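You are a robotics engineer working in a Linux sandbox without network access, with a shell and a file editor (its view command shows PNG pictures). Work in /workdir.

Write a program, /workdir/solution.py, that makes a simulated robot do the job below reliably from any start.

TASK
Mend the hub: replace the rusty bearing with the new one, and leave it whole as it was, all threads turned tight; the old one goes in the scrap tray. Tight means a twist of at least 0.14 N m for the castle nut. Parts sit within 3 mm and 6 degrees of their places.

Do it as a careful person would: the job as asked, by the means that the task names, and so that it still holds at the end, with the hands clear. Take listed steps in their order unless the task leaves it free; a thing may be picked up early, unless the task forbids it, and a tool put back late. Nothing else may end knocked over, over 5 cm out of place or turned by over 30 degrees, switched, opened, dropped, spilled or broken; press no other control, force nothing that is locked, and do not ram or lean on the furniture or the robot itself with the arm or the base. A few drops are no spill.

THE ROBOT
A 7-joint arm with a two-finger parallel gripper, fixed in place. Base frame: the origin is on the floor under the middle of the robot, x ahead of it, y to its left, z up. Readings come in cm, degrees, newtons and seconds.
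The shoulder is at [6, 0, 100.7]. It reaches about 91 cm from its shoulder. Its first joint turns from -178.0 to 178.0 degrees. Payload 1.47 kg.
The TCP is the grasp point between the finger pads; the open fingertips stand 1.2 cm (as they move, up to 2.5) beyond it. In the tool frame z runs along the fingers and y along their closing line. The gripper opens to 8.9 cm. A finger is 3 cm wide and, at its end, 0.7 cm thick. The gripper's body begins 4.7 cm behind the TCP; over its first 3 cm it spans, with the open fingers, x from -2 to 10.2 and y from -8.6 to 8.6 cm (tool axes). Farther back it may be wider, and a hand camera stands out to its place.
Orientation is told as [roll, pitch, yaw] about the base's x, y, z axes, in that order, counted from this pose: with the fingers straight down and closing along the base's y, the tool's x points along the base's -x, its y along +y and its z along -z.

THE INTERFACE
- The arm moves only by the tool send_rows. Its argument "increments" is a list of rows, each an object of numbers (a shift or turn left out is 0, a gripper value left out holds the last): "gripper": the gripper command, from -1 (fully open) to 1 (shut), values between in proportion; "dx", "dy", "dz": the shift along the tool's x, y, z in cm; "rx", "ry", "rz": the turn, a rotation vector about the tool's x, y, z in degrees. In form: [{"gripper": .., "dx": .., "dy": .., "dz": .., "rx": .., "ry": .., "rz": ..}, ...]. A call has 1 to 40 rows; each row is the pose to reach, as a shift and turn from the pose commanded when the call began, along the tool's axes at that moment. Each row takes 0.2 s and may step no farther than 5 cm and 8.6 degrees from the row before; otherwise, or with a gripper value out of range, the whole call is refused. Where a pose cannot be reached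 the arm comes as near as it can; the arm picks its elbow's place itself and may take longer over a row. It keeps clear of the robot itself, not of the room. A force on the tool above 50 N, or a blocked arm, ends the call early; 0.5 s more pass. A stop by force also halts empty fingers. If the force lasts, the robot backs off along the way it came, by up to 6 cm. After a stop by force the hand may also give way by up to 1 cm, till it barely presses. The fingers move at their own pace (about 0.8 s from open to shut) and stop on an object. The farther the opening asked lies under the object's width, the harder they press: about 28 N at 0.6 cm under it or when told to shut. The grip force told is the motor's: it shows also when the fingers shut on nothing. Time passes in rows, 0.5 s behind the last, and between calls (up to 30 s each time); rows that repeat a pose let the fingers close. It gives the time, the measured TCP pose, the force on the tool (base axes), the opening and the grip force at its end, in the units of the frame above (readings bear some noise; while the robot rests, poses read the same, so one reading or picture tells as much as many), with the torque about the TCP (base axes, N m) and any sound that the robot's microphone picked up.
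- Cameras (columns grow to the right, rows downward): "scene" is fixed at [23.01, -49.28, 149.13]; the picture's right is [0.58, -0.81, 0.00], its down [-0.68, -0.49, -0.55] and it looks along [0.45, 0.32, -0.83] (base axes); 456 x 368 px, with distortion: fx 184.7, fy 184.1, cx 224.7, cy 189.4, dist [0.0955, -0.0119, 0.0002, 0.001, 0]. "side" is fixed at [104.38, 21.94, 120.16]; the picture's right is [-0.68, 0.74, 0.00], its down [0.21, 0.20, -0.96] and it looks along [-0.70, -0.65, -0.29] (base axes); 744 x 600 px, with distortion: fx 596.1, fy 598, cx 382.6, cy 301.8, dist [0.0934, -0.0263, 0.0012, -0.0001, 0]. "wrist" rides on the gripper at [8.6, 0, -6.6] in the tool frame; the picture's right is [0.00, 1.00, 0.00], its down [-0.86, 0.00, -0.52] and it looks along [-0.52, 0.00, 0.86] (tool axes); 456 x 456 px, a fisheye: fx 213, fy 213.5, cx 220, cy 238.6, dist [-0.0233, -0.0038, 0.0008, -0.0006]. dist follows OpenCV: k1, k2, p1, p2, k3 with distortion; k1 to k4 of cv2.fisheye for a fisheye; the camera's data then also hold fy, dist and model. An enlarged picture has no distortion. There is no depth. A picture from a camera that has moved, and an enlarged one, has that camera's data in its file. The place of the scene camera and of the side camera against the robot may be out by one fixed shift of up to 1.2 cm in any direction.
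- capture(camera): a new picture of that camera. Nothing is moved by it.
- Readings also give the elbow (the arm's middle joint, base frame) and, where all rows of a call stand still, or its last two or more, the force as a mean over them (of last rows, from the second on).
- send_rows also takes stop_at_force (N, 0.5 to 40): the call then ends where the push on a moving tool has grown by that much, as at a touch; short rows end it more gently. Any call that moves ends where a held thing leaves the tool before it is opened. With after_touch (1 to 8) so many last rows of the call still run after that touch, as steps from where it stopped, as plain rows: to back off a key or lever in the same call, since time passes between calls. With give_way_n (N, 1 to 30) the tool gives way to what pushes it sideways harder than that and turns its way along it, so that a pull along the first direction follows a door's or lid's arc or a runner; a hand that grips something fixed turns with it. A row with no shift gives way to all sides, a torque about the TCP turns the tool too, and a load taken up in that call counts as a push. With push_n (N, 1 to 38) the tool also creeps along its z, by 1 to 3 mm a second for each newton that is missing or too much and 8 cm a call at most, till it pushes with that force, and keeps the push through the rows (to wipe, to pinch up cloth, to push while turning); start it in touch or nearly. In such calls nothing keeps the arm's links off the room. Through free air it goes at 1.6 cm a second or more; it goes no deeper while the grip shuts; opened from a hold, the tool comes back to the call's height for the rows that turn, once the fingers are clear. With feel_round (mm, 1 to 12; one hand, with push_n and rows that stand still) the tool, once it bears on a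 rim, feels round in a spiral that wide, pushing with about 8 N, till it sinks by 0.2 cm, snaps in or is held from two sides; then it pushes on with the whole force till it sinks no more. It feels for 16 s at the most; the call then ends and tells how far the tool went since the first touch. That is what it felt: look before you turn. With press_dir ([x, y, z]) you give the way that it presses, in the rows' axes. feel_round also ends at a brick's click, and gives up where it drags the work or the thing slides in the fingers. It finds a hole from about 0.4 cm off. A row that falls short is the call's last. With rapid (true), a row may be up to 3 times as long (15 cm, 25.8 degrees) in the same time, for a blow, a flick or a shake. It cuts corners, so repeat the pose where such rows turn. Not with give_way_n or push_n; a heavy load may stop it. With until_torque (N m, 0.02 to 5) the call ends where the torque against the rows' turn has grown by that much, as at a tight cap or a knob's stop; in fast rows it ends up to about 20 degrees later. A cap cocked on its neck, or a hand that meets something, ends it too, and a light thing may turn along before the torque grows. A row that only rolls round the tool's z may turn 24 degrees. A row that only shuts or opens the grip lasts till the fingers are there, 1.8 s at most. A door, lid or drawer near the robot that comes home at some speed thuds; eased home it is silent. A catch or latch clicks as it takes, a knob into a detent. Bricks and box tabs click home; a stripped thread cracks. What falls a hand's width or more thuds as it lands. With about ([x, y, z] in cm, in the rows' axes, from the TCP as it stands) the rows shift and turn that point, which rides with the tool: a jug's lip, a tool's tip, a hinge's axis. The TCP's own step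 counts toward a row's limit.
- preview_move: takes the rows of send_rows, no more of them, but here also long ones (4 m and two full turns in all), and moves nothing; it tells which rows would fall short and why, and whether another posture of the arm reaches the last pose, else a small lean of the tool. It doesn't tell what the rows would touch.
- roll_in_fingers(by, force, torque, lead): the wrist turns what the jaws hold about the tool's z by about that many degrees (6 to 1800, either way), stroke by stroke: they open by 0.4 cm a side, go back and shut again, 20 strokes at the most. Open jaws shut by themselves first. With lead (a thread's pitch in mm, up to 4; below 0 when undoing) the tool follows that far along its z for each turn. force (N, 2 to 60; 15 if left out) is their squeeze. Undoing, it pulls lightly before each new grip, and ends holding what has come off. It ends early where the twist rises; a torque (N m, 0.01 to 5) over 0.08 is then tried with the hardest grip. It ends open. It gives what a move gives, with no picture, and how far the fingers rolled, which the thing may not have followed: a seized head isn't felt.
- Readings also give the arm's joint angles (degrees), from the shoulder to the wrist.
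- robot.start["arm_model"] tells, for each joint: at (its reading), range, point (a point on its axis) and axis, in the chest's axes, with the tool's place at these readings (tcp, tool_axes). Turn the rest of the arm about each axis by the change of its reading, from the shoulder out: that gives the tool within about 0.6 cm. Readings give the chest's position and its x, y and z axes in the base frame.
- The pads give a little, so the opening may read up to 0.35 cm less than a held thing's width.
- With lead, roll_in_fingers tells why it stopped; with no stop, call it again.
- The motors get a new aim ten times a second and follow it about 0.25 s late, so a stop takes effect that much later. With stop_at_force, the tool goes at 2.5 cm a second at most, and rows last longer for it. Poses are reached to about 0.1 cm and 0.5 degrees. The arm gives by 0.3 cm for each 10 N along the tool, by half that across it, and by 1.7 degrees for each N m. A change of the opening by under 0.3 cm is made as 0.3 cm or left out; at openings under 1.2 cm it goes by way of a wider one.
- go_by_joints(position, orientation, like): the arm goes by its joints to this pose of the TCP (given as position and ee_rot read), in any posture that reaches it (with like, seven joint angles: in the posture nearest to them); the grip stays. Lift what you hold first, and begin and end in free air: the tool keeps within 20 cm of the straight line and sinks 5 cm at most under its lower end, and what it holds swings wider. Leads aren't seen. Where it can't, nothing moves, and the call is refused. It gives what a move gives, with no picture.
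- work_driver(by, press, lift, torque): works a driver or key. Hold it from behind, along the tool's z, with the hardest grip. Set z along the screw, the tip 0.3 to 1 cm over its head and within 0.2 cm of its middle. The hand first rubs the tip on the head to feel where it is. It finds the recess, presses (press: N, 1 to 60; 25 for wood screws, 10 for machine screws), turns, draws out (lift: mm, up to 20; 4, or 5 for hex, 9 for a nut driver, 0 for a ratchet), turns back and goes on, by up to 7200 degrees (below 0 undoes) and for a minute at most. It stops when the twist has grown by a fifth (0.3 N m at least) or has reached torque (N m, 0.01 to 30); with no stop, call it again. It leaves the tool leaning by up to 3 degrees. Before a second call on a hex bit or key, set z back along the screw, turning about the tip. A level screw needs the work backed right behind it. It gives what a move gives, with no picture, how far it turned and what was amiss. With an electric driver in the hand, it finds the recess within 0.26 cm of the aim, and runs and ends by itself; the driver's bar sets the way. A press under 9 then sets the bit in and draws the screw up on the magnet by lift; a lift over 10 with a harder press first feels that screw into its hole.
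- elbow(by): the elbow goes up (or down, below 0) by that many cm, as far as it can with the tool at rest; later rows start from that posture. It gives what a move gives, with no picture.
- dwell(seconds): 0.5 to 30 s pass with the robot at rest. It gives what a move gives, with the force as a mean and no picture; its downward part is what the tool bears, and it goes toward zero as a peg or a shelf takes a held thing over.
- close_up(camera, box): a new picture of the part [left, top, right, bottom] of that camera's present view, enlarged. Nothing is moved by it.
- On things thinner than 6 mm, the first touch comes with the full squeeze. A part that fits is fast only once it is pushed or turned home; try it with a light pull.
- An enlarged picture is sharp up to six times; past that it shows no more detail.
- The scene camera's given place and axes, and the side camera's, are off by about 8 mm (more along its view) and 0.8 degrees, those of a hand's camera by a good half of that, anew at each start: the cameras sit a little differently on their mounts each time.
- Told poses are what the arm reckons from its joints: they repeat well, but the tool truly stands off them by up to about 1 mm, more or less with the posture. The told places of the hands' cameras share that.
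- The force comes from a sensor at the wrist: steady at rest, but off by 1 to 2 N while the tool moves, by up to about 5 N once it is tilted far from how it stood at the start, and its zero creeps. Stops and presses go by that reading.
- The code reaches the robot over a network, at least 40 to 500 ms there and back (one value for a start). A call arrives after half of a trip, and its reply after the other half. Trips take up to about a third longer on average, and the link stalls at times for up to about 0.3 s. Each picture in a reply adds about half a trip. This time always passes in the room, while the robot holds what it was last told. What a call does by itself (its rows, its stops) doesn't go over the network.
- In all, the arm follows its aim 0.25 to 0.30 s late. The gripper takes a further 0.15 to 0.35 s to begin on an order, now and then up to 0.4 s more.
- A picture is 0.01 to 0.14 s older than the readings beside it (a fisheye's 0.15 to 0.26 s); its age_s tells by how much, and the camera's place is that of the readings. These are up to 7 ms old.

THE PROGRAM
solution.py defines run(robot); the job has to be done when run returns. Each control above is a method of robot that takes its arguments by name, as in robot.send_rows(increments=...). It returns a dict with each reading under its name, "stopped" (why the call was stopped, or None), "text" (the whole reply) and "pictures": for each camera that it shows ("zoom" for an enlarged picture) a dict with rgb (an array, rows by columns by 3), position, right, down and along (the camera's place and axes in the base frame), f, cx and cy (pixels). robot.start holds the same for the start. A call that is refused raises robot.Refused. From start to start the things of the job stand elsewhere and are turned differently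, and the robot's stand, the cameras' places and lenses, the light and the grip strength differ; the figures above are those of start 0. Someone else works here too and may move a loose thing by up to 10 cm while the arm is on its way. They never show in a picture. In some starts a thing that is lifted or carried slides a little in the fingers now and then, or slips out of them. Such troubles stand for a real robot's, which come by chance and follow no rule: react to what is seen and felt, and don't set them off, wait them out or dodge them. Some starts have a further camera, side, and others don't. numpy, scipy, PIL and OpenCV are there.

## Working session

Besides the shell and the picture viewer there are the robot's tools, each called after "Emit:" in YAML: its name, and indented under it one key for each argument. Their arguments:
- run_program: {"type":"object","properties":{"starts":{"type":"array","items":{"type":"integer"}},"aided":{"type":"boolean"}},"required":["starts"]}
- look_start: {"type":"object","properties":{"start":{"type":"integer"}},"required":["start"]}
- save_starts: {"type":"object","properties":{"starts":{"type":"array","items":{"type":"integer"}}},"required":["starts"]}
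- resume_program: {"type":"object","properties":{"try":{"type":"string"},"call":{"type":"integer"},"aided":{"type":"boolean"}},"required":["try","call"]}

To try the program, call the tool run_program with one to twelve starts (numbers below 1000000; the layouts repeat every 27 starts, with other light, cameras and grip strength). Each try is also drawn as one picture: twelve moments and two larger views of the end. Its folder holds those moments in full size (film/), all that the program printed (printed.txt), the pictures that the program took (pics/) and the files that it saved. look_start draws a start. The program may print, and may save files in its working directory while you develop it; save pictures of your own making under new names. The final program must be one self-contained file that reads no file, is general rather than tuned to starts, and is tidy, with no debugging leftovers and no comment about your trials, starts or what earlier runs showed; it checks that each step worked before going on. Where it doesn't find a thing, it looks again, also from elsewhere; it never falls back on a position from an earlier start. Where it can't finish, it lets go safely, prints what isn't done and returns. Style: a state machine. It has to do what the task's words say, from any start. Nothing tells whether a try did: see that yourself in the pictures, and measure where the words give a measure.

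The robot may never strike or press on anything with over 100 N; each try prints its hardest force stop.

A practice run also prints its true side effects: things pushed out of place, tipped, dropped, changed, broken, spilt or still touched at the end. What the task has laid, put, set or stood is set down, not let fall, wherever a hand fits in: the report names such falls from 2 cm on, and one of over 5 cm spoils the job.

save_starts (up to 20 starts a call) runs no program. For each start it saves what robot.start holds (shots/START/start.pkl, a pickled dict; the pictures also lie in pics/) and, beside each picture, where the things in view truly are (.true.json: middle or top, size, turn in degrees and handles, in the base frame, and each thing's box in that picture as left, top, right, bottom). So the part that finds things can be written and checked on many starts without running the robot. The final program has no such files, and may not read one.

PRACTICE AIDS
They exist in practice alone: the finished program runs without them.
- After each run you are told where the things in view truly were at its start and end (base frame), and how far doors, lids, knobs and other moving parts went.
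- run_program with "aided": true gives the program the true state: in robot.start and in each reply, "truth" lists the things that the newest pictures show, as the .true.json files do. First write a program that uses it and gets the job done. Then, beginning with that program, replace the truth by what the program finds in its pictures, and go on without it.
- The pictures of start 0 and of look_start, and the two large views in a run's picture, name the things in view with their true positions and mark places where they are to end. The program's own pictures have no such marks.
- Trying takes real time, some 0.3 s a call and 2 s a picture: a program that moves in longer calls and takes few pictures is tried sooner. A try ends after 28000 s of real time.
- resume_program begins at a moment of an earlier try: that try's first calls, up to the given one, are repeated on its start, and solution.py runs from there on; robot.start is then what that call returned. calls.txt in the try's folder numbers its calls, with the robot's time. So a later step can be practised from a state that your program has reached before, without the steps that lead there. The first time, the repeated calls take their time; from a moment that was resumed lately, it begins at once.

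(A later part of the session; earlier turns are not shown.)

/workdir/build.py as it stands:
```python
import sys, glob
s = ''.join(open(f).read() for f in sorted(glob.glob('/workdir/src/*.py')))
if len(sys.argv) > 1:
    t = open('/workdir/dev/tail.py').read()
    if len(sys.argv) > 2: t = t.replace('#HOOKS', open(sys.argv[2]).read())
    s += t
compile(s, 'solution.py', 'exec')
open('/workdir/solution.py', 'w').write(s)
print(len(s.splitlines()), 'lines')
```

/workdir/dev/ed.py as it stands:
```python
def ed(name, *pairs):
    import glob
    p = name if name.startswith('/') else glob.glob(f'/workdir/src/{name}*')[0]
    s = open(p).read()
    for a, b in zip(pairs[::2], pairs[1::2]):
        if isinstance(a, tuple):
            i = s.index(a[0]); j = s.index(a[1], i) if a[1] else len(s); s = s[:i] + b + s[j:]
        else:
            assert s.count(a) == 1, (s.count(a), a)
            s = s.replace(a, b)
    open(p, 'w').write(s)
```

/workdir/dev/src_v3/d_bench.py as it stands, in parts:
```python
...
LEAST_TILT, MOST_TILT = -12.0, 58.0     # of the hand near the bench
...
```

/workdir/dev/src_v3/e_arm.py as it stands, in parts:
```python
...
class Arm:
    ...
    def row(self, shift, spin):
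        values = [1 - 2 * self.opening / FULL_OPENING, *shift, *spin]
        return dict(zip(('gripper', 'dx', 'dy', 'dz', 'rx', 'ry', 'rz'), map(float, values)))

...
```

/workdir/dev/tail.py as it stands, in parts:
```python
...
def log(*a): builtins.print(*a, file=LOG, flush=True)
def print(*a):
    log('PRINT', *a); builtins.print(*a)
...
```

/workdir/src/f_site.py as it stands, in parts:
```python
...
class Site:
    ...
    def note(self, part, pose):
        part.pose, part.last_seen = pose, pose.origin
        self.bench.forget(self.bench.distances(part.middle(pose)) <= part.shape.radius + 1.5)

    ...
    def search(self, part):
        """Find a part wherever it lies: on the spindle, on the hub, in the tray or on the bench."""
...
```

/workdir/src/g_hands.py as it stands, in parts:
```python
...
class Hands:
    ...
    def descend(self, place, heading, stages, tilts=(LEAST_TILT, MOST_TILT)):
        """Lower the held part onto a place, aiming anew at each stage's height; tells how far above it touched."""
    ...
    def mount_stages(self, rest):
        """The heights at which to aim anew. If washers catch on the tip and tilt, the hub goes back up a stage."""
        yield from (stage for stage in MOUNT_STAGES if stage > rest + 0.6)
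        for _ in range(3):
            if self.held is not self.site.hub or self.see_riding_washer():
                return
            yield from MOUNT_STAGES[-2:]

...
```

Emit:
run_program:
  starts: [183,184,185,186,187,188,189,190,191,192,193,194]

```text
start 183: the program ran to its end; ended at 1076 s after 469 calls; force stops 0; side effects: none; picture: runs/082_start183/film.png
truly, at the start (base frame, cm): new bearing middle [49.0, 3.4, 74.8], turned -53.0 degrees; flanged hub body middle [63.0, 15.0, 80.6], turned -90.0 degrees; dust cap middle [63.0, 15.0, 85.5], turned -90.0 degrees; scrap top [60.7, -10.2, 74.4], turned -4.0 degrees; finned cylinder middle [37.0, 5.0, 77.3], turned 0.0 degrees
truly, at the end (base frame, cm): new bearing middle [63.0, 15.0, 78.2], turned -158.0 degrees; flanged hub body middle [63.0, 15.0, 80.6], turned -91.0 degrees; dust cap middle [63.0, 15.0, 85.5], turned -90.0 degrees; rusty bearing middle [60.6, -10.1, 75.2], turned 4.0 degrees; scrap top [60.7, -10.2, 74.4], turned -4.0 degrees; finned cylinder middle [37.0, 5.0, 77.3], turned 0.0 degrees; copper head gasket middle [41.0, 39.0, 74.1], turned -80.0 degrees
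The hub is mended.

start 184: the program ran to its end; ended at 1148 s after 493 calls; force stops 0; side effects: none; picture: runs/082_start184/film.png
truly, at the start (base frame, cm): new bearing middle [55.9, -32.7, 74.8], turned 122.0 degrees; flanged hub body middle [69.3, -26.9, 80.6], turned -135.0 degrees; dust cap middle [69.3, -26.9, 85.5], turned -135.0 degrees; scrap top [49.9, -47.3, 74.4], turned -118.0 degrees
truly, at the end (base frame, cm): new bearing middle [69.3, -26.9, 78.2], turned 92.0 degrees; flanged hub body middle [69.4, -26.9, 80.6], turned -135.0 degrees; dust cap middle [69.4, -26.9, 85.5], turned -136.0 degrees; rusty bearing middle [49.9, -47.2, 75.2], turned -104.0 degrees; scrap top [49.9, -47.3, 74.4], turned -118.0 degrees; finned cylinder middle [43.8, -15.6, 77.3], turned -45.0 degrees; copper head gasket middle [70.7, 5.7, 74.1], turned -125.0 degrees
The hub is mended.

start 185: the program ran to its end; ended at 1459 s after 675 calls; force stops 0; side effects: none; picture: runs/082_start185/film.png
truly, at the start (base frame, cm): new bearing middle [49.9, -30.4, 74.8], turned 164.0 degrees; flanged hub body middle [58.7, -37.5, 80.6], turned -135.0 degrees; dust cap middle [58.7, -37.5, 85.5], turned -135.0 degrees; scrap top [47.4, -55.3, 74.4], turned 145.0 degrees; finned cylinder middle [33.2, -26.2, 77.3], turned -45.0 degrees; copper head gasket middle [60.1, -4.9, 74.1], turned -125.0 degrees
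truly, at the end (base frame, cm): new bearing middle [58.7, -37.4, 78.2], turned -151.0 degrees; flanged hub body middle [58.8, -37.5, 80.6], turned -135.0 degrees; dust cap middle [58.8, -37.5, 85.5], turned -135.0 degrees; rusty bearing middle [47.6, -55.4, 75.2], turned 165.0 degrees; scrap top [47.4, -55.3, 74.4], turned 145.0 degrees; finned cylinder middle [33.2, -26.2, 77.3], turned -45.0 degrees; copper head gasket middle [60.1, -4.9, 74.1], turned -125.0 degrees
The hub is mended.

start 186: the program ran to its end; ended at 1000 s after 474 calls; force stops 0; side effects: none; picture: runs/082_start186/film.png
truly, at the start (base frame, cm): new bearing middle [51.1, -48.3, 74.8], turned -43.0 degrees; flanged hub body middle [58.7, -37.5, 80.6], turned -135.0 degrees; dust cap middle [58.7, -37.5, 85.5], turned -135.0 degrees; scrap top [35.2, -53.3, 74.4], turned -156.0 degrees; finned cylinder middle [33.2, -26.2, 77.3], turned -45.0 degrees; copper head gasket middle [60.1, -4.9, 74.1], turned -125.0 degrees
truly, at the end (base frame, cm): new bearing middle [58.7, -37.5, 78.2], turned -42.0 degrees; flanged hub body middle [58.8, -37.5, 80.6], turned -135.0 degrees; dust cap middle [58.8, -37.5, 85.5], turned -136.0 degrees; rusty bearing middle [35.3, -53.2, 75.2], turned -135.0 degrees; scrap top [35.2, -53.3, 74.4], turned -156.0 degrees; finned cylinder middle [33.2, -26.2, 77.3], turned -45.0 degrees; copper head gasket middle [60.1, -4.9, 74.1], turned -125.0 degrees
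The hub is mended.

start 187: the program ran to its end; ended at 1232 s after 565 calls; force stops 0; side effects: none; picture: runs/082_start187/film.png
truly, at the start (base frame, cm): new bearing middle [53.8, -17.4, 74.8], turned -36.0 degrees; flanged hub body middle [65.8, -30.4, 80.6], turned -135.0 degrees; dust cap middle [65.8, -30.4, 85.5], turned -135.0 degrees; scrap top [50.1, -45.8, 74.4], turned -165.0 degrees; finned cylinder middle [40.3, -19.1, 77.3], turned -45.0 degrees
truly, at the end (base frame, cm): new bearing middle [65.8, -30.4, 78.2], turned 8.0 degrees; flanged hub body middle [65.8, -30.4, 80.6], turned -135.0 degrees; dust cap middle [65.8, -30.4, 85.5], turned -135.0 degrees; rusty bearing middle [50.2, -45.7, 75.2], turned -164.0 degrees; scrap top [50.1, -45.8, 74.4], turned -165.0 degrees; finned cylinder middle [40.3, -19.1, 77.3], turned -45.0 degrees; copper head gasket middle [67.2, 2.2, 74.1], turned -125.0 degrees
Trouble with unscrewing the castle nut: the part slipped out of the fingers
Trouble with putting the castle nut back: the fingers did not close on the castle nut
The hub is mended.

start 188: the program ran to its end; ended at 987 s after 478 calls; force stops 0; side effects: none; picture: runs/082_start188/film.png
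truly, at the start (base frame, cm): new bearing middle [67.7, 5.7, 74.8], turned 29.0 degrees; flanged hub body middle [68.0, 25.0, 80.6], turned -90.0 degrees; dust cap middle [68.0, 25.0, 85.5], turned -90.0 degrees; scrap top [59.3, -7.2, 74.4], turned -93.0 degrees; copper head gasket middle [46.0, 49.0, 74.1], turned -80.0 degrees; finned cylinder middle [42.0, 15.0, 77.3], turned 0.0 degrees
truly, at the end (base frame, cm): new bearing middle [68.0, 25.0, 78.2], turned 12.0 degrees; flanged hub body middle [68.1, 25.0, 80.6], turned -92.0 degrees; dust cap middle [68.1, 25.0, 85.5], turned -97.0 degrees; rusty bearing middle [59.3, -7.0, 75.2], turned -88.0 degrees; scrap top [59.3, -7.2, 74.4], turned -93.0 degrees; finned cylinder middle [42.0, 15.0, 77.3], turned 0.0 degrees; copper head gasket middle [46.0, 49.0, 74.1], turned -80.0 degrees
The hub is mended.

start 189: the program ran to its end; ended at 1228 s after 513 calls; force stops 0; side effects: none; picture: runs/082_start189/film.png
truly, at the start (base frame, cm): new bearing middle [46.5, -39.4, 74.8], turned -29.0 degrees; flanged hub body middle [62.2, -41.0, 80.6], turned -135.0 degrees; dust cap middle [62.2, -41.0, 85.5], turned -135.0 degrees; scrap top [49.9, -55.8, 74.4], turned -151.0 degrees
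truly, at the end (base frame, cm): new bearing middle [62.2, -41.0, 78.2], turned -29.0 degrees; flanged hub body middle [62.3, -41.0, 80.6], turned -135.0 degrees; dust cap middle [62.3, -41.0, 85.5], turned -134.0 degrees; rusty bearing middle [49.9, -55.6, 75.2], turned -164.0 degrees; scrap top [49.9, -55.8, 74.4], turned -151.0 degrees; finned cylinder middle [36.8, -29.7, 77.3], turned -45.0 degrees; copper head gasket middle [63.7, -8.4, 74.1], turned -125.0 degrees
The hub is mended.

start 190: the program ran to its end; ended at 1302 s after 654 calls; force stops 0; side effects: none; picture: runs/082_start190/film.png
truly, at the start (base frame, cm): new bearing middle [47.9, 24.8, 74.8], turned -8.0 degrees; flanged hub body middle [63.0, 25.0, 80.6], turned -90.0 degrees; dust cap middle [63.0, 25.0, 85.5], turned -90.0 degrees; scrap top [59.1, 4.2, 74.4], turned -163.0 degrees; copper head gasket middle [41.0, 49.0, 74.1], turned -80.0 degrees
truly, at the end (base frame, cm): new bearing middle [63.0, 25.0, 78.2], turned 15.0 degrees; flanged hub body middle [63.1, 25.0, 80.6], turned -90.0 degrees; dust cap middle [63.1, 25.0, 85.5], turned -90.0 degrees; rusty bearing middle [59.3, 4.5, 75.2], turned -150.0 degrees; scrap top [59.1, 4.2, 74.4], turned -163.0 degrees; finned cylinder middle [37.0, 15.0, 77.3], turned 0.0 degrees; copper head gasket middle [41.0, 49.0, 74.1], turned -80.0 degrees; scrap tray middle [59.1, 4.2, 75.5], turned -163.0 degrees
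Trouble with laying the rusty bearing in the scrap tray: the part slipped out of the fingers
Trouble with seating the new bearing: the part slipped out of the fingers
The hub is mended.

start 191: the program ran to its end; ended at 1180 s after 538 calls; force stops 0; side effects: none; picture: runs/082_start191/film.png
truly, at the start (base frame, cm): new bearing middle [56.4, -12.6, 74.8], turned 94.0 degrees; flanged hub body middle [63.0, 5.0, 80.6], turned -90.0 degrees; dust cap middle [63.0, 5.0, 85.5], turned -90.0 degrees; scrap top [68.1, -23.1, 74.4], turned -99.0 degrees; finned cylinder middle [37.0, -5.0, 77.3], turned 0.0 degrees
truly, at the end (base frame, cm): new bearing middle [63.0, 5.0, 78.2], turned 78.0 degrees; flanged hub body middle [63.0, 5.0, 80.6], turned -90.0 degrees; dust cap middle [63.0, 5.0, 85.5], turned -90.0 degrees; rusty bearing middle [68.1, -22.9, 75.2], turned -92.0 degrees; scrap top [68.1, -23.1, 74.4], turned -99.0 degrees; finned cylinder middle [37.0, -5.0, 77.3], turned 0.0 degrees; copper head gasket middle [41.0, 29.0, 74.1], turned -80.0 degrees
Trouble with putting the castle nut back: the part slipped out of the fingers
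The hub is mended.

start 192: the program ran to its end; ended at 1074 s after 479 calls; force stops 0; side effects: none; picture: runs/082_start192/film.png
truly, at the start (base frame, cm): new bearing middle [45.3, -53.9, 74.8], turned 53.0 degrees; flanged hub body middle [58.7, -44.5, 80.6], turned -135.0 degrees; dust cap middle [58.7, -44.5, 85.5], turned -135.0 degrees; scrap top [33.1, -60.2, 74.4], turned -139.0 degrees; finned cylinder middle [33.2, -33.3, 77.3], turned -45.0 degrees; scrap tray middle [33.1, -60.2, 75.5], turned -139.0 degrees
truly, at the end (base frame, cm): new bearing middle [58.7, -44.6, 78.2], turned 114.0 degrees; flanged hub body middle [58.7, -44.6, 80.6], turned -135.0 degrees; dust cap middle [58.7, -44.6, 85.5], turned -135.0 degrees; rusty bearing middle [33.1, -60.1, 75.2], turned -135.0 degrees; scrap top [33.1, -60.2, 74.4], turned -139.0 degrees; finned cylinder middle [33.2, -33.3, 77.3], turned -45.0 degrees; copper head gasket middle [60.1, -12.0, 74.1], turned -125.0 degrees
The hub is mended.

start 193: the program ran to its end; ended at 1464 s after 632 calls; force stops 0; side effects: none; picture: runs/082_start193/film.png
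truly, at the start (base frame, cm): new bearing middle [35.8, -45.8, 74.8], turned 92.0 degrees; flanged hub body middle [62.2, -33.9, 80.6], turned -135.0 degrees; dust cap middle [62.2, -33.9, 85.5], turned -135.0 degrees; scrap top [49.2, -53.6, 74.4], turned -132.0 degrees
truly, at the end (base frame, cm): new bearing middle [62.3, -34.0, 78.2], turned 92.0 degrees; flanged hub body middle [62.3, -34.0, 80.6], turned -135.0 degrees; dust cap middle [62.3, -34.0, 85.5], turned -135.0 degrees; rusty bearing middle [49.2, -53.6, 75.2], turned -134.0 degrees; scrap top [49.2, -53.6, 74.4], turned -132.0 degrees; finned cylinder middle [36.8, -22.6, 77.3], turned -45.0 degrees; copper head gasket middle [63.7, -1.4, 74.1], turned -125.0 degrees
Trouble with unscrewing the castle nut: the part slipped out of the fingers
The hub is mended.

start 194: the program ran to its end; ended at 1078 s after 477 calls; force stops 0; side effects: none; picture: runs/082_start194/film.png
truly, at the start (base frame, cm): new bearing middle [55.9, -35.7, 74.8], turned -148.0 degrees; flanged hub body middle [65.8, -30.4, 80.6], turned -135.0 degrees; dust cap middle [65.8, -30.4, 85.5], turned -135.0 degrees; scrap top [44.4, -42.9, 74.4], turned -145.0 degrees; scrap tray middle [44.4, -42.9, 75.5], turned -145.0 degrees; finned cylinder middle [40.3, -19.1, 77.3], turned -45.0 degrees
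truly, at the end (base frame, cm): new bearing middle [65.8, -30.4, 78.2], turned -102.0 degrees; flanged hub body middle [65.9, -30.5, 80.6], turned -134.0 degrees; dust cap middle [65.9, -30.5, 85.5], turned -135.0 degrees; rusty bearing middle [44.4, -43.0, 75.2], turned -136.0 degrees; scrap top [44.4, -42.9, 74.4], turned -145.0 degrees; finned cylinder middle [40.3, -19.1, 77.3], turned -45.0 degrees; copper head gasket middle [67.2, 2.2, 74.1], turned -125.0 degrees
The hub is mended.
```

```bash
cd /workdir; for d in runs/082_*; do echo -n "$d: "; awk '/STATE put_hub_on/{f=1} /STATE complete_stack/{f=0} f && /fit best lock/{printf "%s ", $5}' $d/log.txt; echo -n " | tamp/complete t: "; grep -E "STATE (complete_stack|start_nut)" $d/log.txt | awk '{printf "%s ", $NF}'; echo; done; grep -h "roll" runs/082_*/log.txt | grep -o "stopped:.*" | cut -c1-140 | sed 's/[0-9.]\+/N/g' | sort | uniq -c; grep -h "^END" runs/082_*/log.txt
```

```text
runs/082_start183: 0.546 0.570 0.444  | tamp/complete t: 731.8 738.5 
runs/082_start184: 0.601 0.601 0.499  | tamp/complete t: 787.2 794.5 
runs/082_start185: 0.531 0.559 0.478  | tamp/complete t: 753.6 760.3 873.3 
runs/082_start186: 0.539 0.537 0.437  | tamp/complete t: 665.5 670.6 
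runs/082_start187: 0.636 0.633 0.536  | tamp/complete t: 776.4 782.5 817.8 
runs/082_start188: 0.555 0.532 0.412  | tamp/complete t: 669.0 674.2 
runs/082_start189: 0.557 0.549 0.392  | tamp/complete t: 877.3 885.5 
runs/082_start190: 0.597 0.585 0.446  | tamp/complete t: 973.5 978.9 
runs/082_start191: 0.537 0.565 0.413  | tamp/complete t: 760.4 766.7 818.8 
runs/082_start192: 0.537 0.522 0.420  | tamp/complete t: 723.4 729.4 
runs/082_start193: 0.620 0.613 0.502  | tamp/complete t: 1121.3 1128.8 
runs/082_start194: 0.499 0.528 0.427  | tamp/complete t: 723.9 730.3 
     12 stopped: it has come off its thread and is still held 
      1 stopped: the grip shut on nothing 
     12 stopped: the twist at the wrist rose to the torque asked for 
END rss 188 t 1076.3 cpu 30 views 93
END rss 193 t 1147.5 cpu 30 views 95
END rss 212 t 1458.7 cpu 93 views 131
END rss 190 t 999.8 cpu 31 views 97
END rss 197 t 1232.3 cpu 84 views 108
END rss 190 t 986.5 cpu 38 views 96
END rss 191 t 1227.8 cpu 32 views 98
END rss 207 t 1301.5 cpu 73 views 123
END rss 186 t 1179.4 cpu 48 views 97
END rss 192 t 1073.5 cpu 31 views 94
END rss 203 t 1463.6 cpu 97 views 116
END rss 192 t 1078.1 cpu 31 views 93
```

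```bash
cd /workdir; awk '/STATE start_nut/{n++} n==1' runs/082_start185/log.txt | cut -c1-230 | tail -75
```

```text
    fit check_grasp nut s 0.315 [ 45.18 -39.01  79.13] moved [-0.   -0.    0.04] tilt 0 yaw -15  #78
    fit check_grasp nut s 0.317 [ 45.2  -39.03  79.16] moved [ 0.03 -0.02  0.04] tilt 0 yaw -14  #78
    fit check_grasp nut s 0.313 [ 45.2  -39.03  79.16] moved [ 0.02 -0.02  0.03] tilt 0 yaw -15  #78
    fit check_grasp nut s 0.320 [ 45.19 -39.02  79.15] moved [ 0.02 -0.02  0.03] tilt 0 yaw -15  #78
 > mount [ 58.72 -37.48  74.13] 12.4 t 790.0
 > descend [ 58.72 -37.48  86.53] -44.847816511933026 <generator object Hands.mount_stages at 0x7f51343dea40> (0, 0) t 790.0
  send 16  t: 794.8 p [59.0,-37.62,91.57] r [0.0,0.0,135.5] F [0.2,-0.5,-0.1] T [0.07,0.03,0.0] w 2.39 ff 27.2 j [-23.2,40.2,-18.8,70.1,12.7,71.6,2.6]  miss [ 0.07  0.01 -0.01]
  send 7 3.0 t: 797.0 p [58.95,-37.58,90.68] r [0.0,0.0,135.5] F [0.2,-0.4,-0.5] T [0.08,0.04,0.01] w 2.39 ff 28.0 j [-23.1,40.5,-18.8,71.1,12.8,70.4,2.5]  miss [ 0.02  0.05 -0.05]
    fit check_grasp nut s 0.281 [ 58.72 -37.46  87.64] moved [-0.03 -0.03 -0.03] tilt 0 yaw -15  #79
    fit check_grasp nut s 0.282 [ 58.74 -37.47  87.66] moved [ 0.02 -0.02  0.02] tilt 0 yaw -15  #79
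    fit check_grasp nut s 0.282 [ 58.75 -37.47  87.67] moved [ 0.03 -0.02  0.03] tilt 0 yaw -15  #79
    fit check_grasp nut s 0.285 [ 58.73 -37.46  87.65] moved [ 0.01 -0.    0.01] tilt 0 yaw -15  #79
  send 2  t: 799.9 p [58.95,-37.59,90.71] r [0.0,0.0,135.5] F [0.1,-0.5,-0.4] T [0.09,0.01,0.0] w 2.39 ff 27.5 j [-23.1,40.5,-18.8,71.1,12.8,70.4,2.5]  miss [-0.    0.01 -0.06]
  send 4  t: 801.5 p [58.96,-37.59,90.81] r [0.0,0.0,135.0] F [0.3,-0.7,-0.4] mF [0.21,-0.49,-0.48] T [0.12,0.04,0.01] w 2.39 ff 28.0 j [-23.1,40.5,-18.8,71.0,12.8,70.6,3.0]  miss [0.01 0.01 0.04]
  send 15 3.0 t: 804.1 p [58.93,-37.62,89.87] r [0.1,-0.1,135.0] F [-0.8,-0.4,0.1] T [0.09,0.04,0.0] w 2.39 ff 27.5 j [-23.1,40.9,-18.7,71.8,12.9,69.4,2.9] stopped in row 9: TOUCH 
    fit check_grasp nut s 0.258 [ 58.73 -37.46  86.81] moved [ 0.04  0.04 -0.02] tilt 0 yaw -15  #80
    fit check_grasp nut s 0.258 [ 58.76 -37.49  86.85] moved [ 0.03 -0.03  0.04] tilt 0 yaw -15  #80
    fit check_grasp nut s 0.258 [ 58.76 -37.49  86.86] moved [ 0.03 -0.04  0.05] tilt 0 yaw -15  #80
    fit check_grasp nut s 0.261 [ 58.75 -37.48  86.85] moved [ 0.02 -0.02  0.04] tilt 1 yaw -15  #80
 < descend 0.3218547702339407
 > lift t 805.4
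  send 3  t: 807.4 p [58.99,-37.6,91.69] r [0.0,0.0,135.0] F [0.2,-0.5,-0.4] T [0.08,0.04,0.01] w 2.39 ff 27.7 j [-23.2,40.2,-18.8,69.9,12.6,71.8,3.2]  miss [0.06 0.02 0.05]
    fit check_grasp nut s 0.285 [ 58.79 -37.45  88.6 ] moved [-0.01 -0.01 -0.03] tilt 0 yaw -15  #81
    fit check_grasp nut s 0.285 [ 58.79 -37.45  88.61] moved [ 0. -0.  0.] tilt 0 yaw -15  #81
    fit check_grasp nut s 0.285 [ 58.79 -37.46  88.61] moved [ 0.01 -0.01  0.01] tilt 0 yaw -15  #81
    fit check_grasp nut s 0.287 [ 58.78 -37.44  88.6 ] moved [-0.  0. -0.] tilt 0 yaw -15  #81
 > descend [ 58.72 -37.48  86.53] -44.847816511933026 <generator object Hands.mount_stages at 0x7f51343dedc0> (0, 0) t 808.7
  send 3  t: 810.6 p [59.0,-37.59,91.68] r [0.0,0.0,135.0] F [0.1,-0.7,-0.6] T [0.12,0.02,0.0] w 2.39 ff 27.6 j [-23.2,40.2,-18.8,69.9,12.6,71.8,3.2]  miss [0.07 0.04 0.01]
  send 7 3.0 t: 812.8 p [58.98,-37.59,90.87] r [0.0,0.0,135.0] F [0.3,-0.1,-0.2] T [0.03,0.06,0.01] w 2.39 ff 27.6 j [-23.2,40.5,-18.7,70.9,12.7,70.7,3.1]  miss [0.05 0.04 0.05]
    fit check_grasp nut s 0.285 [ 58.76 -37.45  87.79] moved [-0.01 -0.01  0.01] tilt 0 yaw -15  #82
    fit check_grasp nut s 0.284 [ 58.79 -37.47  87.83] moved [ 0.03 -0.02  0.04] tilt 0 yaw -15  #82
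    fit check_grasp nut s 0.284 [ 58.79 -37.47  87.83] moved [ 0.03 -0.02  0.04] tilt 0 yaw -15  #82
    fit check_grasp nut s 0.285 [ 58.79 -37.47  87.82] moved [ 0.02 -0.02  0.03] tilt 0 yaw -15  #82
  send 2  t: 815.8 p [58.99,-37.6,90.89] r [0.0,0.0,135.0] F [-0.1,-0.3,-0.1] T [0.06,-0.01,0.01] w 2.39 ff 26.9 j [-23.2,40.5,-18.7,70.9,12.7,70.7,3.1]  miss [0.05 0.01 0.08]
  send 4  t: 817.4 p [58.97,-37.58,90.73] r [0.0,0.0,135.0] F [0.1,-0.4,-0.2] mF [0.17,-0.31,-0.32] T [0.07,0.03,0.0] w 2.39 ff 27.6 j [-23.2,40.5,-18.7,71.0,12.8,70.5,3.1]  miss [ 0.03  0.03 -0.08]
  send 4  t: 819.0 p [58.92,-37.64,90.83] r [0.0,0.0,135.5] F [0.3,-0.1,-0.5] mF [0.2,-0.28,-0.32] T [0.02,0.05,-0.01] w 2.39 ff 27.5 j [-23.3,40.4,-18.7,71.0,12.7,70.6,2.5]  miss [-0.02 -0.03  0.02]
  send 15 3.0 t: 821.6 p [58.91,-37.62,89.82] r [0.0,-0.1,135.5] F [-0.5,0.4,-0.1] T [0.04,0.06,0.0] w 2.39 ff 27.7 j [-23.3,40.8,-18.5,71.9,12.8,69.3,2.4] stopped in row 10: TOUCH 
    fit check_grasp nut s 0.250 [ 58.67 -37.5   86.77] moved [-0.02 -0.02  0.03] tilt 0 yaw -15  #83
    fit check_grasp nut s 0.254 [ 58.7  -37.53  86.81] moved [ 0.03 -0.03  0.04] tilt 0 yaw -15  #83
    fit check_grasp nut s 0.253 [ 58.69 -37.52  86.81] moved [ 0.03 -0.03  0.03] tilt 0 yaw -15  #83
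    fit check_grasp nut s 0.254 [ 58.69 -37.52  86.8 ] moved [ 0.02 -0.02  0.03] tilt 0 yaw -15  #83
 < descend 0.2735805639659077
 > lift t 822.9
  send 3  t: 824.8 p [58.93,-37.63,91.72] r [0.0,0.0,135.5] F [0.4,-0.5,-0.4] T [0.07,0.07,0.0] w 2.39 ff 27.7 j [-23.4,40.1,-18.6,70.0,12.5,71.8,2.7]  miss [ 0.02 -0.01  0.09]
    fit check_grasp nut s 0.296 [ 58.72 -37.49  88.66] moved [ 0.02  0.03 -0.01] tilt 0 yaw -15  #84
    fit check_grasp nut s 0.297 [ 58.73 -37.5   88.67] moved [ 0.01 -0.01  0.01] tilt 0 yaw -15  #84
    fit check_grasp nut s 0.294 [ 58.73 -37.5   88.68] moved [ 0.02 -0.01  0.02] tilt 0 yaw -15  #84
    fit check_grasp nut s 0.296 [ 58.72 -37.49  88.67] moved [ 0.01 -0.    0.01] tilt 0 yaw -15  #84
 > descend [ 58.72 -37.48  86.53] -44.847816511933026 <generator object Hands.mount_stages at 0x7f51343dea40> (0, 0) t 826.1
  send 3  t: 828.1 p [58.94,-37.61,91.69] r [0.0,0.0,135.0] F [0.1,-0.4,-0.3] T [0.06,0.03,0.0] w 2.39 ff 27.7 j [-23.3,40.2,-18.7,70.0,12.6,71.8,3.2]  miss [0.   0.01 0.05]
  send 7 3.0 t: 830.2 p [58.93,-37.64,90.84] r [0.0,0.0,135.0] F [0.4,-0.3,-0.4] T [0.05,0.07,0.0] w 2.39 ff 27.7 j [-23.3,40.4,-18.6,70.9,12.7,70.6,3.0]  miss [-0.01 -0.02  0.05]
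    fit check_grasp nut s 0.293 [ 58.71 -37.5   87.78] moved [-0.01 -0.01  0.  ] tilt 0 yaw -15  #85
    fit check_grasp nut s 0.293 [ 58.72 -37.51  87.79] moved [ 0.01 -0.01  0.01] tilt 0 yaw -15  #85
    fit check_grasp nut s 0.295 [ 58.72 -37.51  87.79] moved [ 0.01 -0.01  0.01] tilt 0 yaw -15  #85
    fit check_grasp nut s 0.295 [ 58.71 -37.49  87.77] moved [-0.    0.01 -0.01] tilt 0 yaw -15  #85
  send 2  t: 833.2 p [58.94,-37.64,90.86] r [0.0,0.0,135.0] F [0.5,-0.2,-0.2] T [0.04,0.09,0.0] w 2.39 ff 27.4 j [-23.3,40.4,-18.6,70.9,12.7,70.6,3.0]  miss [-0.   -0.03  0.07]
  send 4  t: 834.8 p [58.94,-37.63,90.76] r [0.0,0.0,135.0] F [0.6,-0.3,-0.3] mF [0.4,-0.25,-0.36] T [0.04,0.1,0.0] w 2.39 ff 27.7 j [-23.3,40.5,-18.6,71.1,12.7,70.5,3.0]  miss [-0.   -0.02 -0.03]
  send 15 3.0 t: 837.4 p [58.93,-37.63,89.85] r [0.1,-0.1,135.0] F [-0.5,0.0,-0.2] T [0.08,0.08,0.0] w 2.39 ff 28.3 j [-23.3,40.9,-18.5,71.8,12.8,69.4,2.9] stopped in row 9: TOUCH 
    fit check_grasp nut s 0.221 [ 58.69 -37.51  86.77] moved [-0.02 -0.02 -0.02] tilt 0 yaw -15  #86
    fit check_grasp nut s 0.226 [ 58.72 -37.54  86.82] moved [ 0.03 -0.03  0.04] tilt 0 yaw -15  #86
    fit check_grasp nut s 0.226 [ 58.73 -37.54  86.82] moved [ 0.04 -0.03  0.05] tilt 0 yaw -15  #86
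    fit check_grasp nut s 0.226 [ 58.72 -37.54  86.82] moved [ 0.03 -0.03  0.04] tilt 0 yaw -15  #86
 < descend 0.28296201639642504
  roll 0  t: 860.6 p [58.98,-37.75,89.67] r [0.2,0.0,145.1] F [0.4,-0.2,0.0] mF [0.31,-0.28,0.0] T [0.03,0.07,0.0] w 0.0 ff 22.7 j [-26.0,40.5,-14.2,71.9,9.6,68.7,-5.5] fingers rolled: 170.0 strokes: 2 stopped: the grip shut on no
 > release t 860.6
  send 3  t: 862.6 p [58.98,-37.75,89.67] r [0.2,0.0,145.1] F [0.1,-0.3,0.0] mF [0.32,-0.29,-0.01] T [0.04,0.03,0.0] w 3.8 ff 0.1 j [-26.0,40.5,-14.2,71.9,9.6,68.7,-5.5]  miss [0. 0. 0.]
  send 3  t: 864.0 p [59.02,-37.73,92.14] r [0.2,0.0,145.1] F [0.6,-0.2,-0.3] T [0.04,0.1,0.0] w 3.8 ff 0.1 j [-26.2,39.7,-14.3,69.2,9.3,72.2,-5.3]  miss [0.04 0.02 0.01]
STATE tighten_nut t 864.0
 > look_from_above castle nut Pose[ 58.72 -37.48  85.98] t 864.0
  send 3  t: 865.6 p [60.14,-38.86,92.12] r [0.2,0.0,135.1] F [0.4,-0.2,-0.1] T [0.04,0.06,0.0] w 3.8 ff 0.1 j [-26.6,44.3,-15.6,61.7,11.0,75.3,4.1]  miss [-0.    0.03 -0.01]
    fit look spindle s 0.528 [ 58.75 -37.54  74.13] moved [ 0.02 -0.07  0.  ] tilt 0 yaw 0  #87
    fit best nut s 0.092 [ 58.7  -37.59  85.4 ] moved [-0.05 -0.05 -0.58] tilt 0 yaw 15  #87
  send 17  t: 872.0 p [60.31,-36.28,92.09] r [0.1,0.1,-144.9] F [0.3,-0.6,0.0] T [0.1,0.05,0.01] w 3.8 ff 0.1 j [-32.8,39.6,-1.5,68.4,1.1,72.0,-69.4]  miss [-0.05  0.05 -0.04]
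    fit look spindle s 0.579 [ 58.8  -37.5   74.13] moved [ 0.07 -0.03  0.  ] tilt 0 yaw 0  #88
    fit best nut s 0.102 [ 58.68 -37.34  85.32] moved [-0.12  0.17 -0.66] tilt 0 yaw 18  #88
```

```bash
cd /workdir; cat > /tmp/n.py <<'EOF'
import glob, re, numpy as np
np.set_printoptions(precision=2, suppress=True, linewidth=200)
def vec(s, k):
    m = re.search(r' %s \[([^\]]*)\]' % k, s); return np.array([float(x) for x in m.group(1).split(',')]) if m else None
for d in sorted(glob.glob('runs/07[6-9]_*') + glob.glob('runs/08*')):
    try: L = open(d + '/log.txt').read().splitlines()
    except Exception: continue
    on = False; out = []; prev = None
    for l in L:
        if l.startswith('STATE'): on = 'start_nut' in l
        if not on: continue
        if l.startswith(' > mount'): foot = np.array([float(x) for x in re.search(r'\[([^\]]*)\]', l).group(1).split()])
        if l.startswith('  send'):
            last, before = l, prev; prev = l
        if 'fit check_grasp' in l: nut = np.array([float(x) for x in re.search(r's [\d.]+ \[([^\]]*)\]', l).group(1).split()])
        if l.startswith(' < descend'):
            g = float(l.split()[-1])
            if g < 2: out.append('g%.2f z%.2f dF%s dT%s' % (g, nut[2], (vec(last, 'F') - vec(before, 'F')), (vec(last, 'T') - vec(before, 'T'))[:2]))
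    print(d[5:], '%.2f' % foot[2], ' | '.join(out))
EOF
python /tmp/n.py
```

```text
076_start149 73.88 g-0.15 z86.14 dF[-0.1  0.5  0.2] dT[-0.03  0.05]
076_start151 74.00 g-0.05 z86.25 dF[ 0.1 -0.7  0.9] dT[0.02 0.04]
076_start152 74.06 g0.26 z86.70 dF[-0.5  0.4  0. ] dT[0.01 0.01] | g0.27 z86.75 dF[-0.5  0.2  0.4] dT[0.01 0.02] | g-0.21 z86.23 dF[-0.1  0.4  0.4] dT[0.02 0.01]
076_start153 73.98 g-0.09 z86.14 dF[0.3 0.2 0.6] dT[-0.02  0.05]
076_start154 73.98 g-0.03 z86.26 dF[-0.2  0.   0.6] dT[ 0.02 -0.04]
076_start155 74.03 g-0.07 z86.23 dF[0.2 0.  1. ] dT[ 0.05 -0.05]
076_start16 74.12 g-0.27 z73.75 dF[0.2 0.  0.7] dT[ 0.   -0.02] | g-0.24 z86.28 dF[-0.1 -0.2  0.5] dT[0. 0.]
076_start20 73.86 g-0.04 z86.12 dF[0.2 0.3 0.6] dT[ 0.03 -0.01]
077_start156 74.02 g-0.05 z86.24 dF[0.  0.  0.5] dT[ 0.   -0.01]
077_start157 74.06 g0.19 z86.62 dF[-0.8  0.2 -0.1] dT[-0.03  0.02]
077_start158 73.96 g-0.04 z86.26 dF[0.3 0.2 0.3] dT[ 0.05 -0.01]
077_start159 74.05 g-0.20 z86.21 dF[0.3 0.3 0.6] dT[-0.02  0.05]
077_start160 74.01 g-0.18 z86.24 dF[-0.2  0.   0.9] dT[-0.02 -0.03]
077_start161 73.96 g-0.03 z86.17 dF[-0.4  0.1  0.7] dT[ 0.   -0.05]
077_start162 74.03 g-0.11 z86.27 dF[ 0.  -0.4  0.8] dT[-0.05 -0.01]
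077_start163 74.12 g-0.21 z86.32 dF[-0.1 -0.1  0.6] dT[0.03 0.  ]
077_start164 73.96 g-0.05 z86.23 dF[0.6 0.  0.4] dT[-0.08  0.12]
077_start165 74.06 g0.19 z86.62 dF[-0.1  0.5  0. ] dT[0.07 0.14]
077_start166 74.06 g-0.13 z86.20 dF[0.3 0.3 0.9] dT[-0.07 -0.02]
077_start167 73.97 g-0.08 z86.16 dF[-0.2  0.4  0.3] dT[-0.04 -0.08]
078_start168 74.01 g-0.07 z86.20 dF[0.4 0.4 0.8] dT[-0.03  0.05]
078_start169 74.17 g0.24 z86.85 dF[-0.8  0.5  0.3] dT[-0.03  0.05] | g0.26 z86.81 dF[-0.9  0.4  0.3] dT[0.06 0.05] | g0.23 z86.83 dF[-0.8  0.7  0.6] dT[-0.01  0.06]
078_start170 74.05 g0.32 z86.75 dF[-0.7  0.   0.8] dT[-0.02  0.07] | g0.33 z86.70 dF[-0.2 -0.4 -0.1] dT[0.01 0.01] | g-0.23 z86.21 dF[ 0.2 -0.1  0.9] dT[0.03 0.09]
078_start171 73.91 g-0.02 z86.19 dF[0.5 0.1 0.6] dT[-0.02  0.03]
078_start172 74.03 g-0.18 z86.26 dF[ 0.3 -0.2  0.8] dT[0.   0.02]
078_start173 74.05 g-0.09 z86.29 dF[ 0.3 -0.4  0.4] dT[-0.03  0.06]
078_start174 74.04 g-0.30 z86.15 dF[0.5 0.2 0.7] dT[ 0.02 -0.07]
078_start175 74.01 g-0.12 z86.22 dF[-0.2  0.2  0.5] dT[-0.01 -0.03]
078_start176 74.01 g-0.11 z86.20 dF[ 0.4 -0.5  1.2] dT[0.04 0.01]
078_start177 74.01 g-0.07 z86.24 dF[-0.2  0.   0.8] dT[ 0.02 -0.03]
078_start178 73.94 g-0.03 z86.24 dF[ 0.9 -0.6  0.6] dT[0.04 0.13]
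078_start179 74.03 g-0.13 z74.28 dF[-0.1 -0.5  1.4] dT[0.04 0.01] | g-0.05 z86.25 dF[ 0.1 -0.6  0.5] dT[ 0.01 -0.03]
079_start1003 74.01 g-0.05 z86.22 dF[ 3.5 -1.2  0.3] dT[-0.05 -0.06]
079_start180 73.94 g-0.04 z86.14 dF[ 0.  -0.6  0.7] dT[ 0.09 -0.05]
079_start181 73.94 g-0.04 z86.16 dF[0.1 0.1 0.8] dT[ 0.04 -0.06]
079_start182 74.14 g0.17 z86.74 dF[0.2 0.1 0.8] dT[-0.06  0.08]
079_start2011 74.12 g-0.22 z86.30 dF[0.3 0.4 0.7] dT[-0.05  0.06]
079_start3022 74.12 
079_start4035 74.01 g0.35 z86.74 dF[-1.  -0.4  0.1] dT[-0.02 -0.02] | g0.30 z86.76 dF[-0.9  0.   0.6] dT[-0.04 -0.02] | g-0.16 z86.24 dF[-0.1 -0.4  1. ] dT[0.06 0.06]
079_start5047 73.99 g-0.07 z86.21 dF[ 0.6 -0.1  0.6] dT[-0.01  0.  ]
079_start6058 73.99 g-0.08 z86.22 dF[ 0.5 -0.3  0.9] dT[-0.01  0.08]
079_start7069 73.91 g-0.11 z86.09 dF[0.2 0.  0.7] dT[-0.05  0.  ]
079_start8080 74.02 g-0.06 z86.24 dF[ 0.1 -0.2  0.8] dT[-0.09 -0.01]
079_start9091 74.03 g-0.09 z86.18 dF[0.2 0.1 0.4] dT[ 0.   -0.01]
081_start3022 74.00 g0.31 z86.71 dF[-0.2  0.2  0.2] dT[0.06 0.02] | g0.27 z86.60 dF[-0.1  0.3  0. ] dT[0.   0.01] | g-0.27 z86.15 dF[ 0.6 -0.3  0.6] dT[0.06 0.15]
082_start183 73.98 g-0.13 z86.26 dF[-0.1  0.2  0.3] dT[-0.06  0.06]
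082_start184 73.98 g-0.04 z86.21 dF[0.3 0.1 0.7] dT[-0.06  0.02]
082_start185 74.13 g0.32 z86.85 dF[-1.1  0.3  0.5] dT[-0.03  0.  ] | g0.27 z86.80 dF[-0.8  0.5  0.4] dT[0.02 0.01] | g0.28 z86.82 dF[-1.1  0.3  0.1] dT[ 0.04 -0.02] | g-0.20 z75.30 dF[ 0.2 -0.5  0.5] dT[0.09 0.02] | g-0.32 z74.52 dF[0.3 0.1 0.5] dT[ 0.03 -0.03] | g0.26 z86.81 dF[-0.5  0.3  0.4] dT[0.02 0.04] | g-0.26 z86.25 dF[-0.2 -0.3  0.3] dT[0.01 0.03]
082_start186 74.08 g0.31 z86.75 dF[-0.4  0.2 -0.2] dT[ 0.01 -0.02] | g-0.24 z86.24 dF[-0.2 -0.1  0.3] dT[0.03 0.  ]
082_start187 74.02 g-0.09 z86.25 dF[0.1 0.4 0. ] dT[0.01 0.02]
082_start188 73.90 g-0.08 z86.13 dF[0.5 0.1 0.7] dT[0.03 0.09]
082_start189 73.91 g-0.11 z86.07 dF[-0.3  0.2  0.2] dT[-0.08 -0.06]
082_start190 73.95 g-0.02 z86.20 dF[-0.1 -0.2  0.7] dT[ 0.06 -0.05]
082_start191 73.96 g-0.09 z86.20 dF[0.1 0.2 0.6] dT[ 0.02 -0.03]
082_start192 73.98 g-0.09 z86.16 dF[-0.4 -0.3  0.8] dT[-0.03 -0.02]
082_start193 73.93 g-0.06 z86.17 dF[-0.1  0.   0.4] dT[ 0.01 -0.01]
082_start194 74.00 g-0.09 z86.20 dF[ 0.3 -0.3  1.1] dT[ 0.03 -0.06]
```

```bash
cd /workdir; grep -n " 80[0-9]\.[0-9] s" runs/082_start185/calls.txt; cat > solution.py <<'EOF'
def short(r): return ' | '.join(l for l in r['text'].split('\n') if not l.startswith(('chest', 'elbow', 'joint', 'picture')))
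def run(robot):
    print(short(robot.start))
    g = 1 - 2 * 1.6 / 8.9
    for k in range(2):
        r = robot.send_rows(increments=[dict(gripper=g)] * 2, push_n=8, feel_round=3)
        print(short(r))
        r = robot.dwell(seconds=0.6); print(short(r))
    r = robot.send_rows(increments=[dict(gripper=g, dz=-0.2)] * 3); print(short(r))
    r = robot.roll_in_fingers(by=360, force=20, torque=0.25, lead=1.5); print(short(r))
EOF
```

```text
402:402 801.5 s send_rows
403:403 804.1 s send_rows
404:404 805.4 s dwell
405:405 805.7 s close_up
406:406 807.4 s send_rows
407:407 808.7 s dwell
408:408 808.9 s close_up
```

Emit:
resume_program:
  try: "082_start185"
  call: 405
  aided: false

```text
start 185: the program ran to its end; ended at 859 s after 6 calls; force stops 0; side effects: none; picture: runs/083_start185/film.png
truly, at the start (base frame, cm): new bearing middle [49.9, -30.4, 74.8], turned 164.0 degrees; flanged hub body middle [58.7, -37.5, 80.6], turned -135.0 degrees; dust cap middle [58.7, -37.5, 85.5], turned -135.0 degrees; scrap top [47.4, -55.3, 74.4], turned 145.0 degrees; finned cylinder middle [33.2, -26.2, 77.3], turned -45.0 degrees; copper head gasket middle [60.1, -4.9, 74.1], turned -125.0 degrees
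truly, at the end (base frame, cm): new bearing middle [58.7, -37.4, 78.2], turned -151.0 degrees; flanged hub body middle [58.8, -37.4, 80.6], turned -135.0 degrees; outer bearing middle [58.7, -37.5, 84.0], turned -135.0 degrees; spindle washer middle [58.7, -37.5, 85.0], turned -135.0 degrees; toothed lock washer middle [58.7, -37.5, 85.3], turned -135.0 degrees; castle nut middle [58.7, -37.5, 87.0], turned 46.0 degrees; dust cap middle [67.8, -25.1, 76.2], turned -135.0 degrees; rusty bearing middle [47.6, -55.4, 75.2], turned 165.0 degrees; scrap top [47.4, -55.3, 74.4], turned 145.0 degrees; scrap tray middle [47.4, -55.3, 75.5], turned 145.0 degrees; leaflet middle [79.9, -57.7, 87.3], turned -139.0 degrees; finned cylinder middle [33.2, -26.2, 77.3], turned -45.0 degrees; copper head gasket middle [60.1, -4.9, 74.1], turned -125.0 degrees
4.24 times; it has an f, cx and cy of its own
t: 808.7 | position: [58.83, -37.58, 89.31] | ee_rot: [0.1, -0.2, 135.0] | wrist_force: [0.3, -0.5, 1.0] | mean force: [-1.72, 0.55, 4.95] | wrist_torque: [0.08, 0.07, 0.0] | grip_width: 2.39 | finger_force: 27.6 | the tool went since the first touch: [-0.1, 0.08, -0.54] | stopped in row 2: it sank and bears again, or is held from two sides; the commanded pose is now the measured one
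t: 810.0 | position: [58.82, -37.58, 89.31] | ee_rot: [0.1, -0.2, 134.9] | wrist_force: [0.6, -0.3, 0.3] | mean force: [0.48, -0.6, 0.35] | wrist_torque: [0.04, 0.08, 0.0] | grip_width: 2.39 | finger_force: 27.2
t: 827.4 | position: [58.83, -37.55, 89.22] | ee_rot: [0.5, 0.3, 135.3] | wrist_force: [-6.3, 1.2, 10.7] | mean force: [-0.73, -0.82, 6.81] | wrist_torque: [0.05, 0.13, -0.03] | grip_width: 2.39 | finger_force: 27.9 | the tool went since the first touch: [0.0, 0.03, -0.09]
t: 828.8 | position: [58.83, -37.55, 89.22] | ee_rot: [0.5, 0.3, 135.3] | wrist_force: [-6.4, 1.0, 10.7] | mean force: [-6.35, 1.17, 10.67] | wrist_torque: [0.08, 0.11, -0.01] | grip_width: 2.39 | finger_force: 28.0
t: 830.2 | position: [58.83, -37.55, 89.22] | ee_rot: [0.5, 0.3, 135.4] | wrist_force: [-5.4, 0.1, 7.8] | mean force: [-5.25, 0.26, 8.11] | wrist_torque: [0.06, 0.06, -0.01] | grip_width: 2.39 | finger_force: 27.5
t: 859.1 | position: [58.76, -37.47, 88.99] | ee_rot: [0.5, 0.0, 135.5] | wrist_force: [0.2, -0.1, 0.0] | mean force: [0.43, -0.07, 0.02] | wrist_torque: [0.02, 0.05, 0.0] | grip_width: 3.72 | finger_force: 0.0 | fingers rolled: 360.0 | strokes: 4
```

```bash
cd /workdir; cat > /tmp/e.py <<'EOF'
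from ed import ed
ed('e_', '''    def set_opening(self, opening):''', '''    def feel_round(self):
        """Bear down with the held part and feel round until it finds its way; tells how far it sank."""
        height, still = self.hand[0][2], self.row(np.zeros(3), np.zeros(3))
        self.note(self.robot.send_rows(increments=[still, still], push_n=8, feel_round=3), resync=True)
        return height - self.hand[0][2]

    def set_opening(self, opening):''')
ed('g_', "        tilts, gaps = (LEAST_TILT, MOST_TILT), (0.5, 0.5)\n", "        tilts, most_gap = (LEAST_TILT, MOST_TILT), 0.5\n",
"            tilts, gaps = (0, 0), (0.2, 0.2, 0.3, 0.5)\n", "            tilts, most_gap = (0, 0), 0.2\n",
'''        for gap in gaps:
            if self.descend(place, heading, self.mount_stages(rest), tilts) < gap:
                return
''', '''        for _ in range(2):
            gap = self.descend(place, heading, self.mount_stages(rest), tilts)
            if part is site.nut and 0.08 < gap < 1:
                gap -= self.arm.feel_round()
            if gap < most_gap:
                return
''')
EOF
cd dev; PYTHONPATH=. python /tmp/e.py; cd ..
cat > /tmp/n2.py <<'EOF'
import glob, re, collections, numpy as np
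G = collections.defaultdict(list)
for d in sorted(glob.glob('runs/07[6-9]_*') + glob.glob('runs/082*')):
    L = open(d + '/log.txt').read().splitlines()
    m = False
    for l in L:
        if l.startswith('STATE'): st = l.split()[1]; m = False
        if l.startswith(' > mount'): m = True
        if l.startswith((' > release', ' > choose_place')): m = False
        if l.startswith(' < descend'): G[st, m].append((float(l.split()[-1]), d[5:]))
for k, v in G.items():
    g = np.array([a for a, _ in v]); print(k, len(g), np.percentile(g, [0, 10, 50, 90, 100]).round(2), [(round(a, 2), b) for a, b in v if a > 0.4])
EOF
python /tmp/n2.py
```

```text
('take_cap_off', False) 56 [-0.2  -0.15 -0.06 -0.    0.05] []
('take_nut_off', False) 59 [-0.28 -0.25 -0.13 -0.03  0.2 ] []
('take_hub_off', False) 56 [-0.24 -0.14 -0.08 -0.03  0.03] []
('scrap_old_bearing', False) 56 [-0.31 -0.19 -0.1   0.01  0.12] []
('seat_new_bearing', True) 56 [-1.13 -0.24 -0.1   0.01  0.11] []
('put_hub_on', True) 56 [-0.22 -0.16 -0.09 -0.04  0.02] []
('start_nut', True) 68 [-0.3  -0.21 -0.07  0.28  0.35] []
('press_cap_on', True) 55 [-0.1  -0.    0.07  0.12  0.16] []
('start_nut', False) 4 [-0.32 -0.3  -0.23 -0.15 -0.13] []
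('seat_new_bearing', False) 6 [-0.2  -0.16 -0.08  0.05  0.14] []
```

```bash
cd /workdir; sed -n '/    def mount(self/,/does not go down/p' src/g_hands.py; python build.py dev
```

```text
    def mount(self, axis, rest):
        """Lower the held part on this axis until it comes to rest at this height, and keep hold of it."""
        site, part = self.site, self.held
        place, heading = at_height(axis, site.bench.z + rest), site.heading
        tilts, most_gap = (LEAST_TILT, MOST_TILT), 0.5
        if part is site.hub:
            heading += wrap(heading_of(self.arm.axes[:, 0]) - self.held_pose().yaw, part.period)
        elif part is site.nut:  # it stands only a little higher on the spindle's tip than on the thread
            tilts, most_gap = (0, 0), 0.2
        elif part.shape is BEARING:
            tilts = (FOOT_TILT - 3, MOST_TILT)
        if not self.reachable(*self.hand_pose(place, heading, self.levelling_tilt(*tilts))):
            self.untwist()
        for _ in range(2):
            gap = self.descend(place, heading, self.mount_stages(rest), tilts)
            if part is site.nut and 0.08 < gap < 1:
                gap -= self.arm.feel_round()
            if gap < most_gap:
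                return
            self.lift()
        raise Trouble(f'the {part.name} does not go down on the spindle')
2074 lines
```

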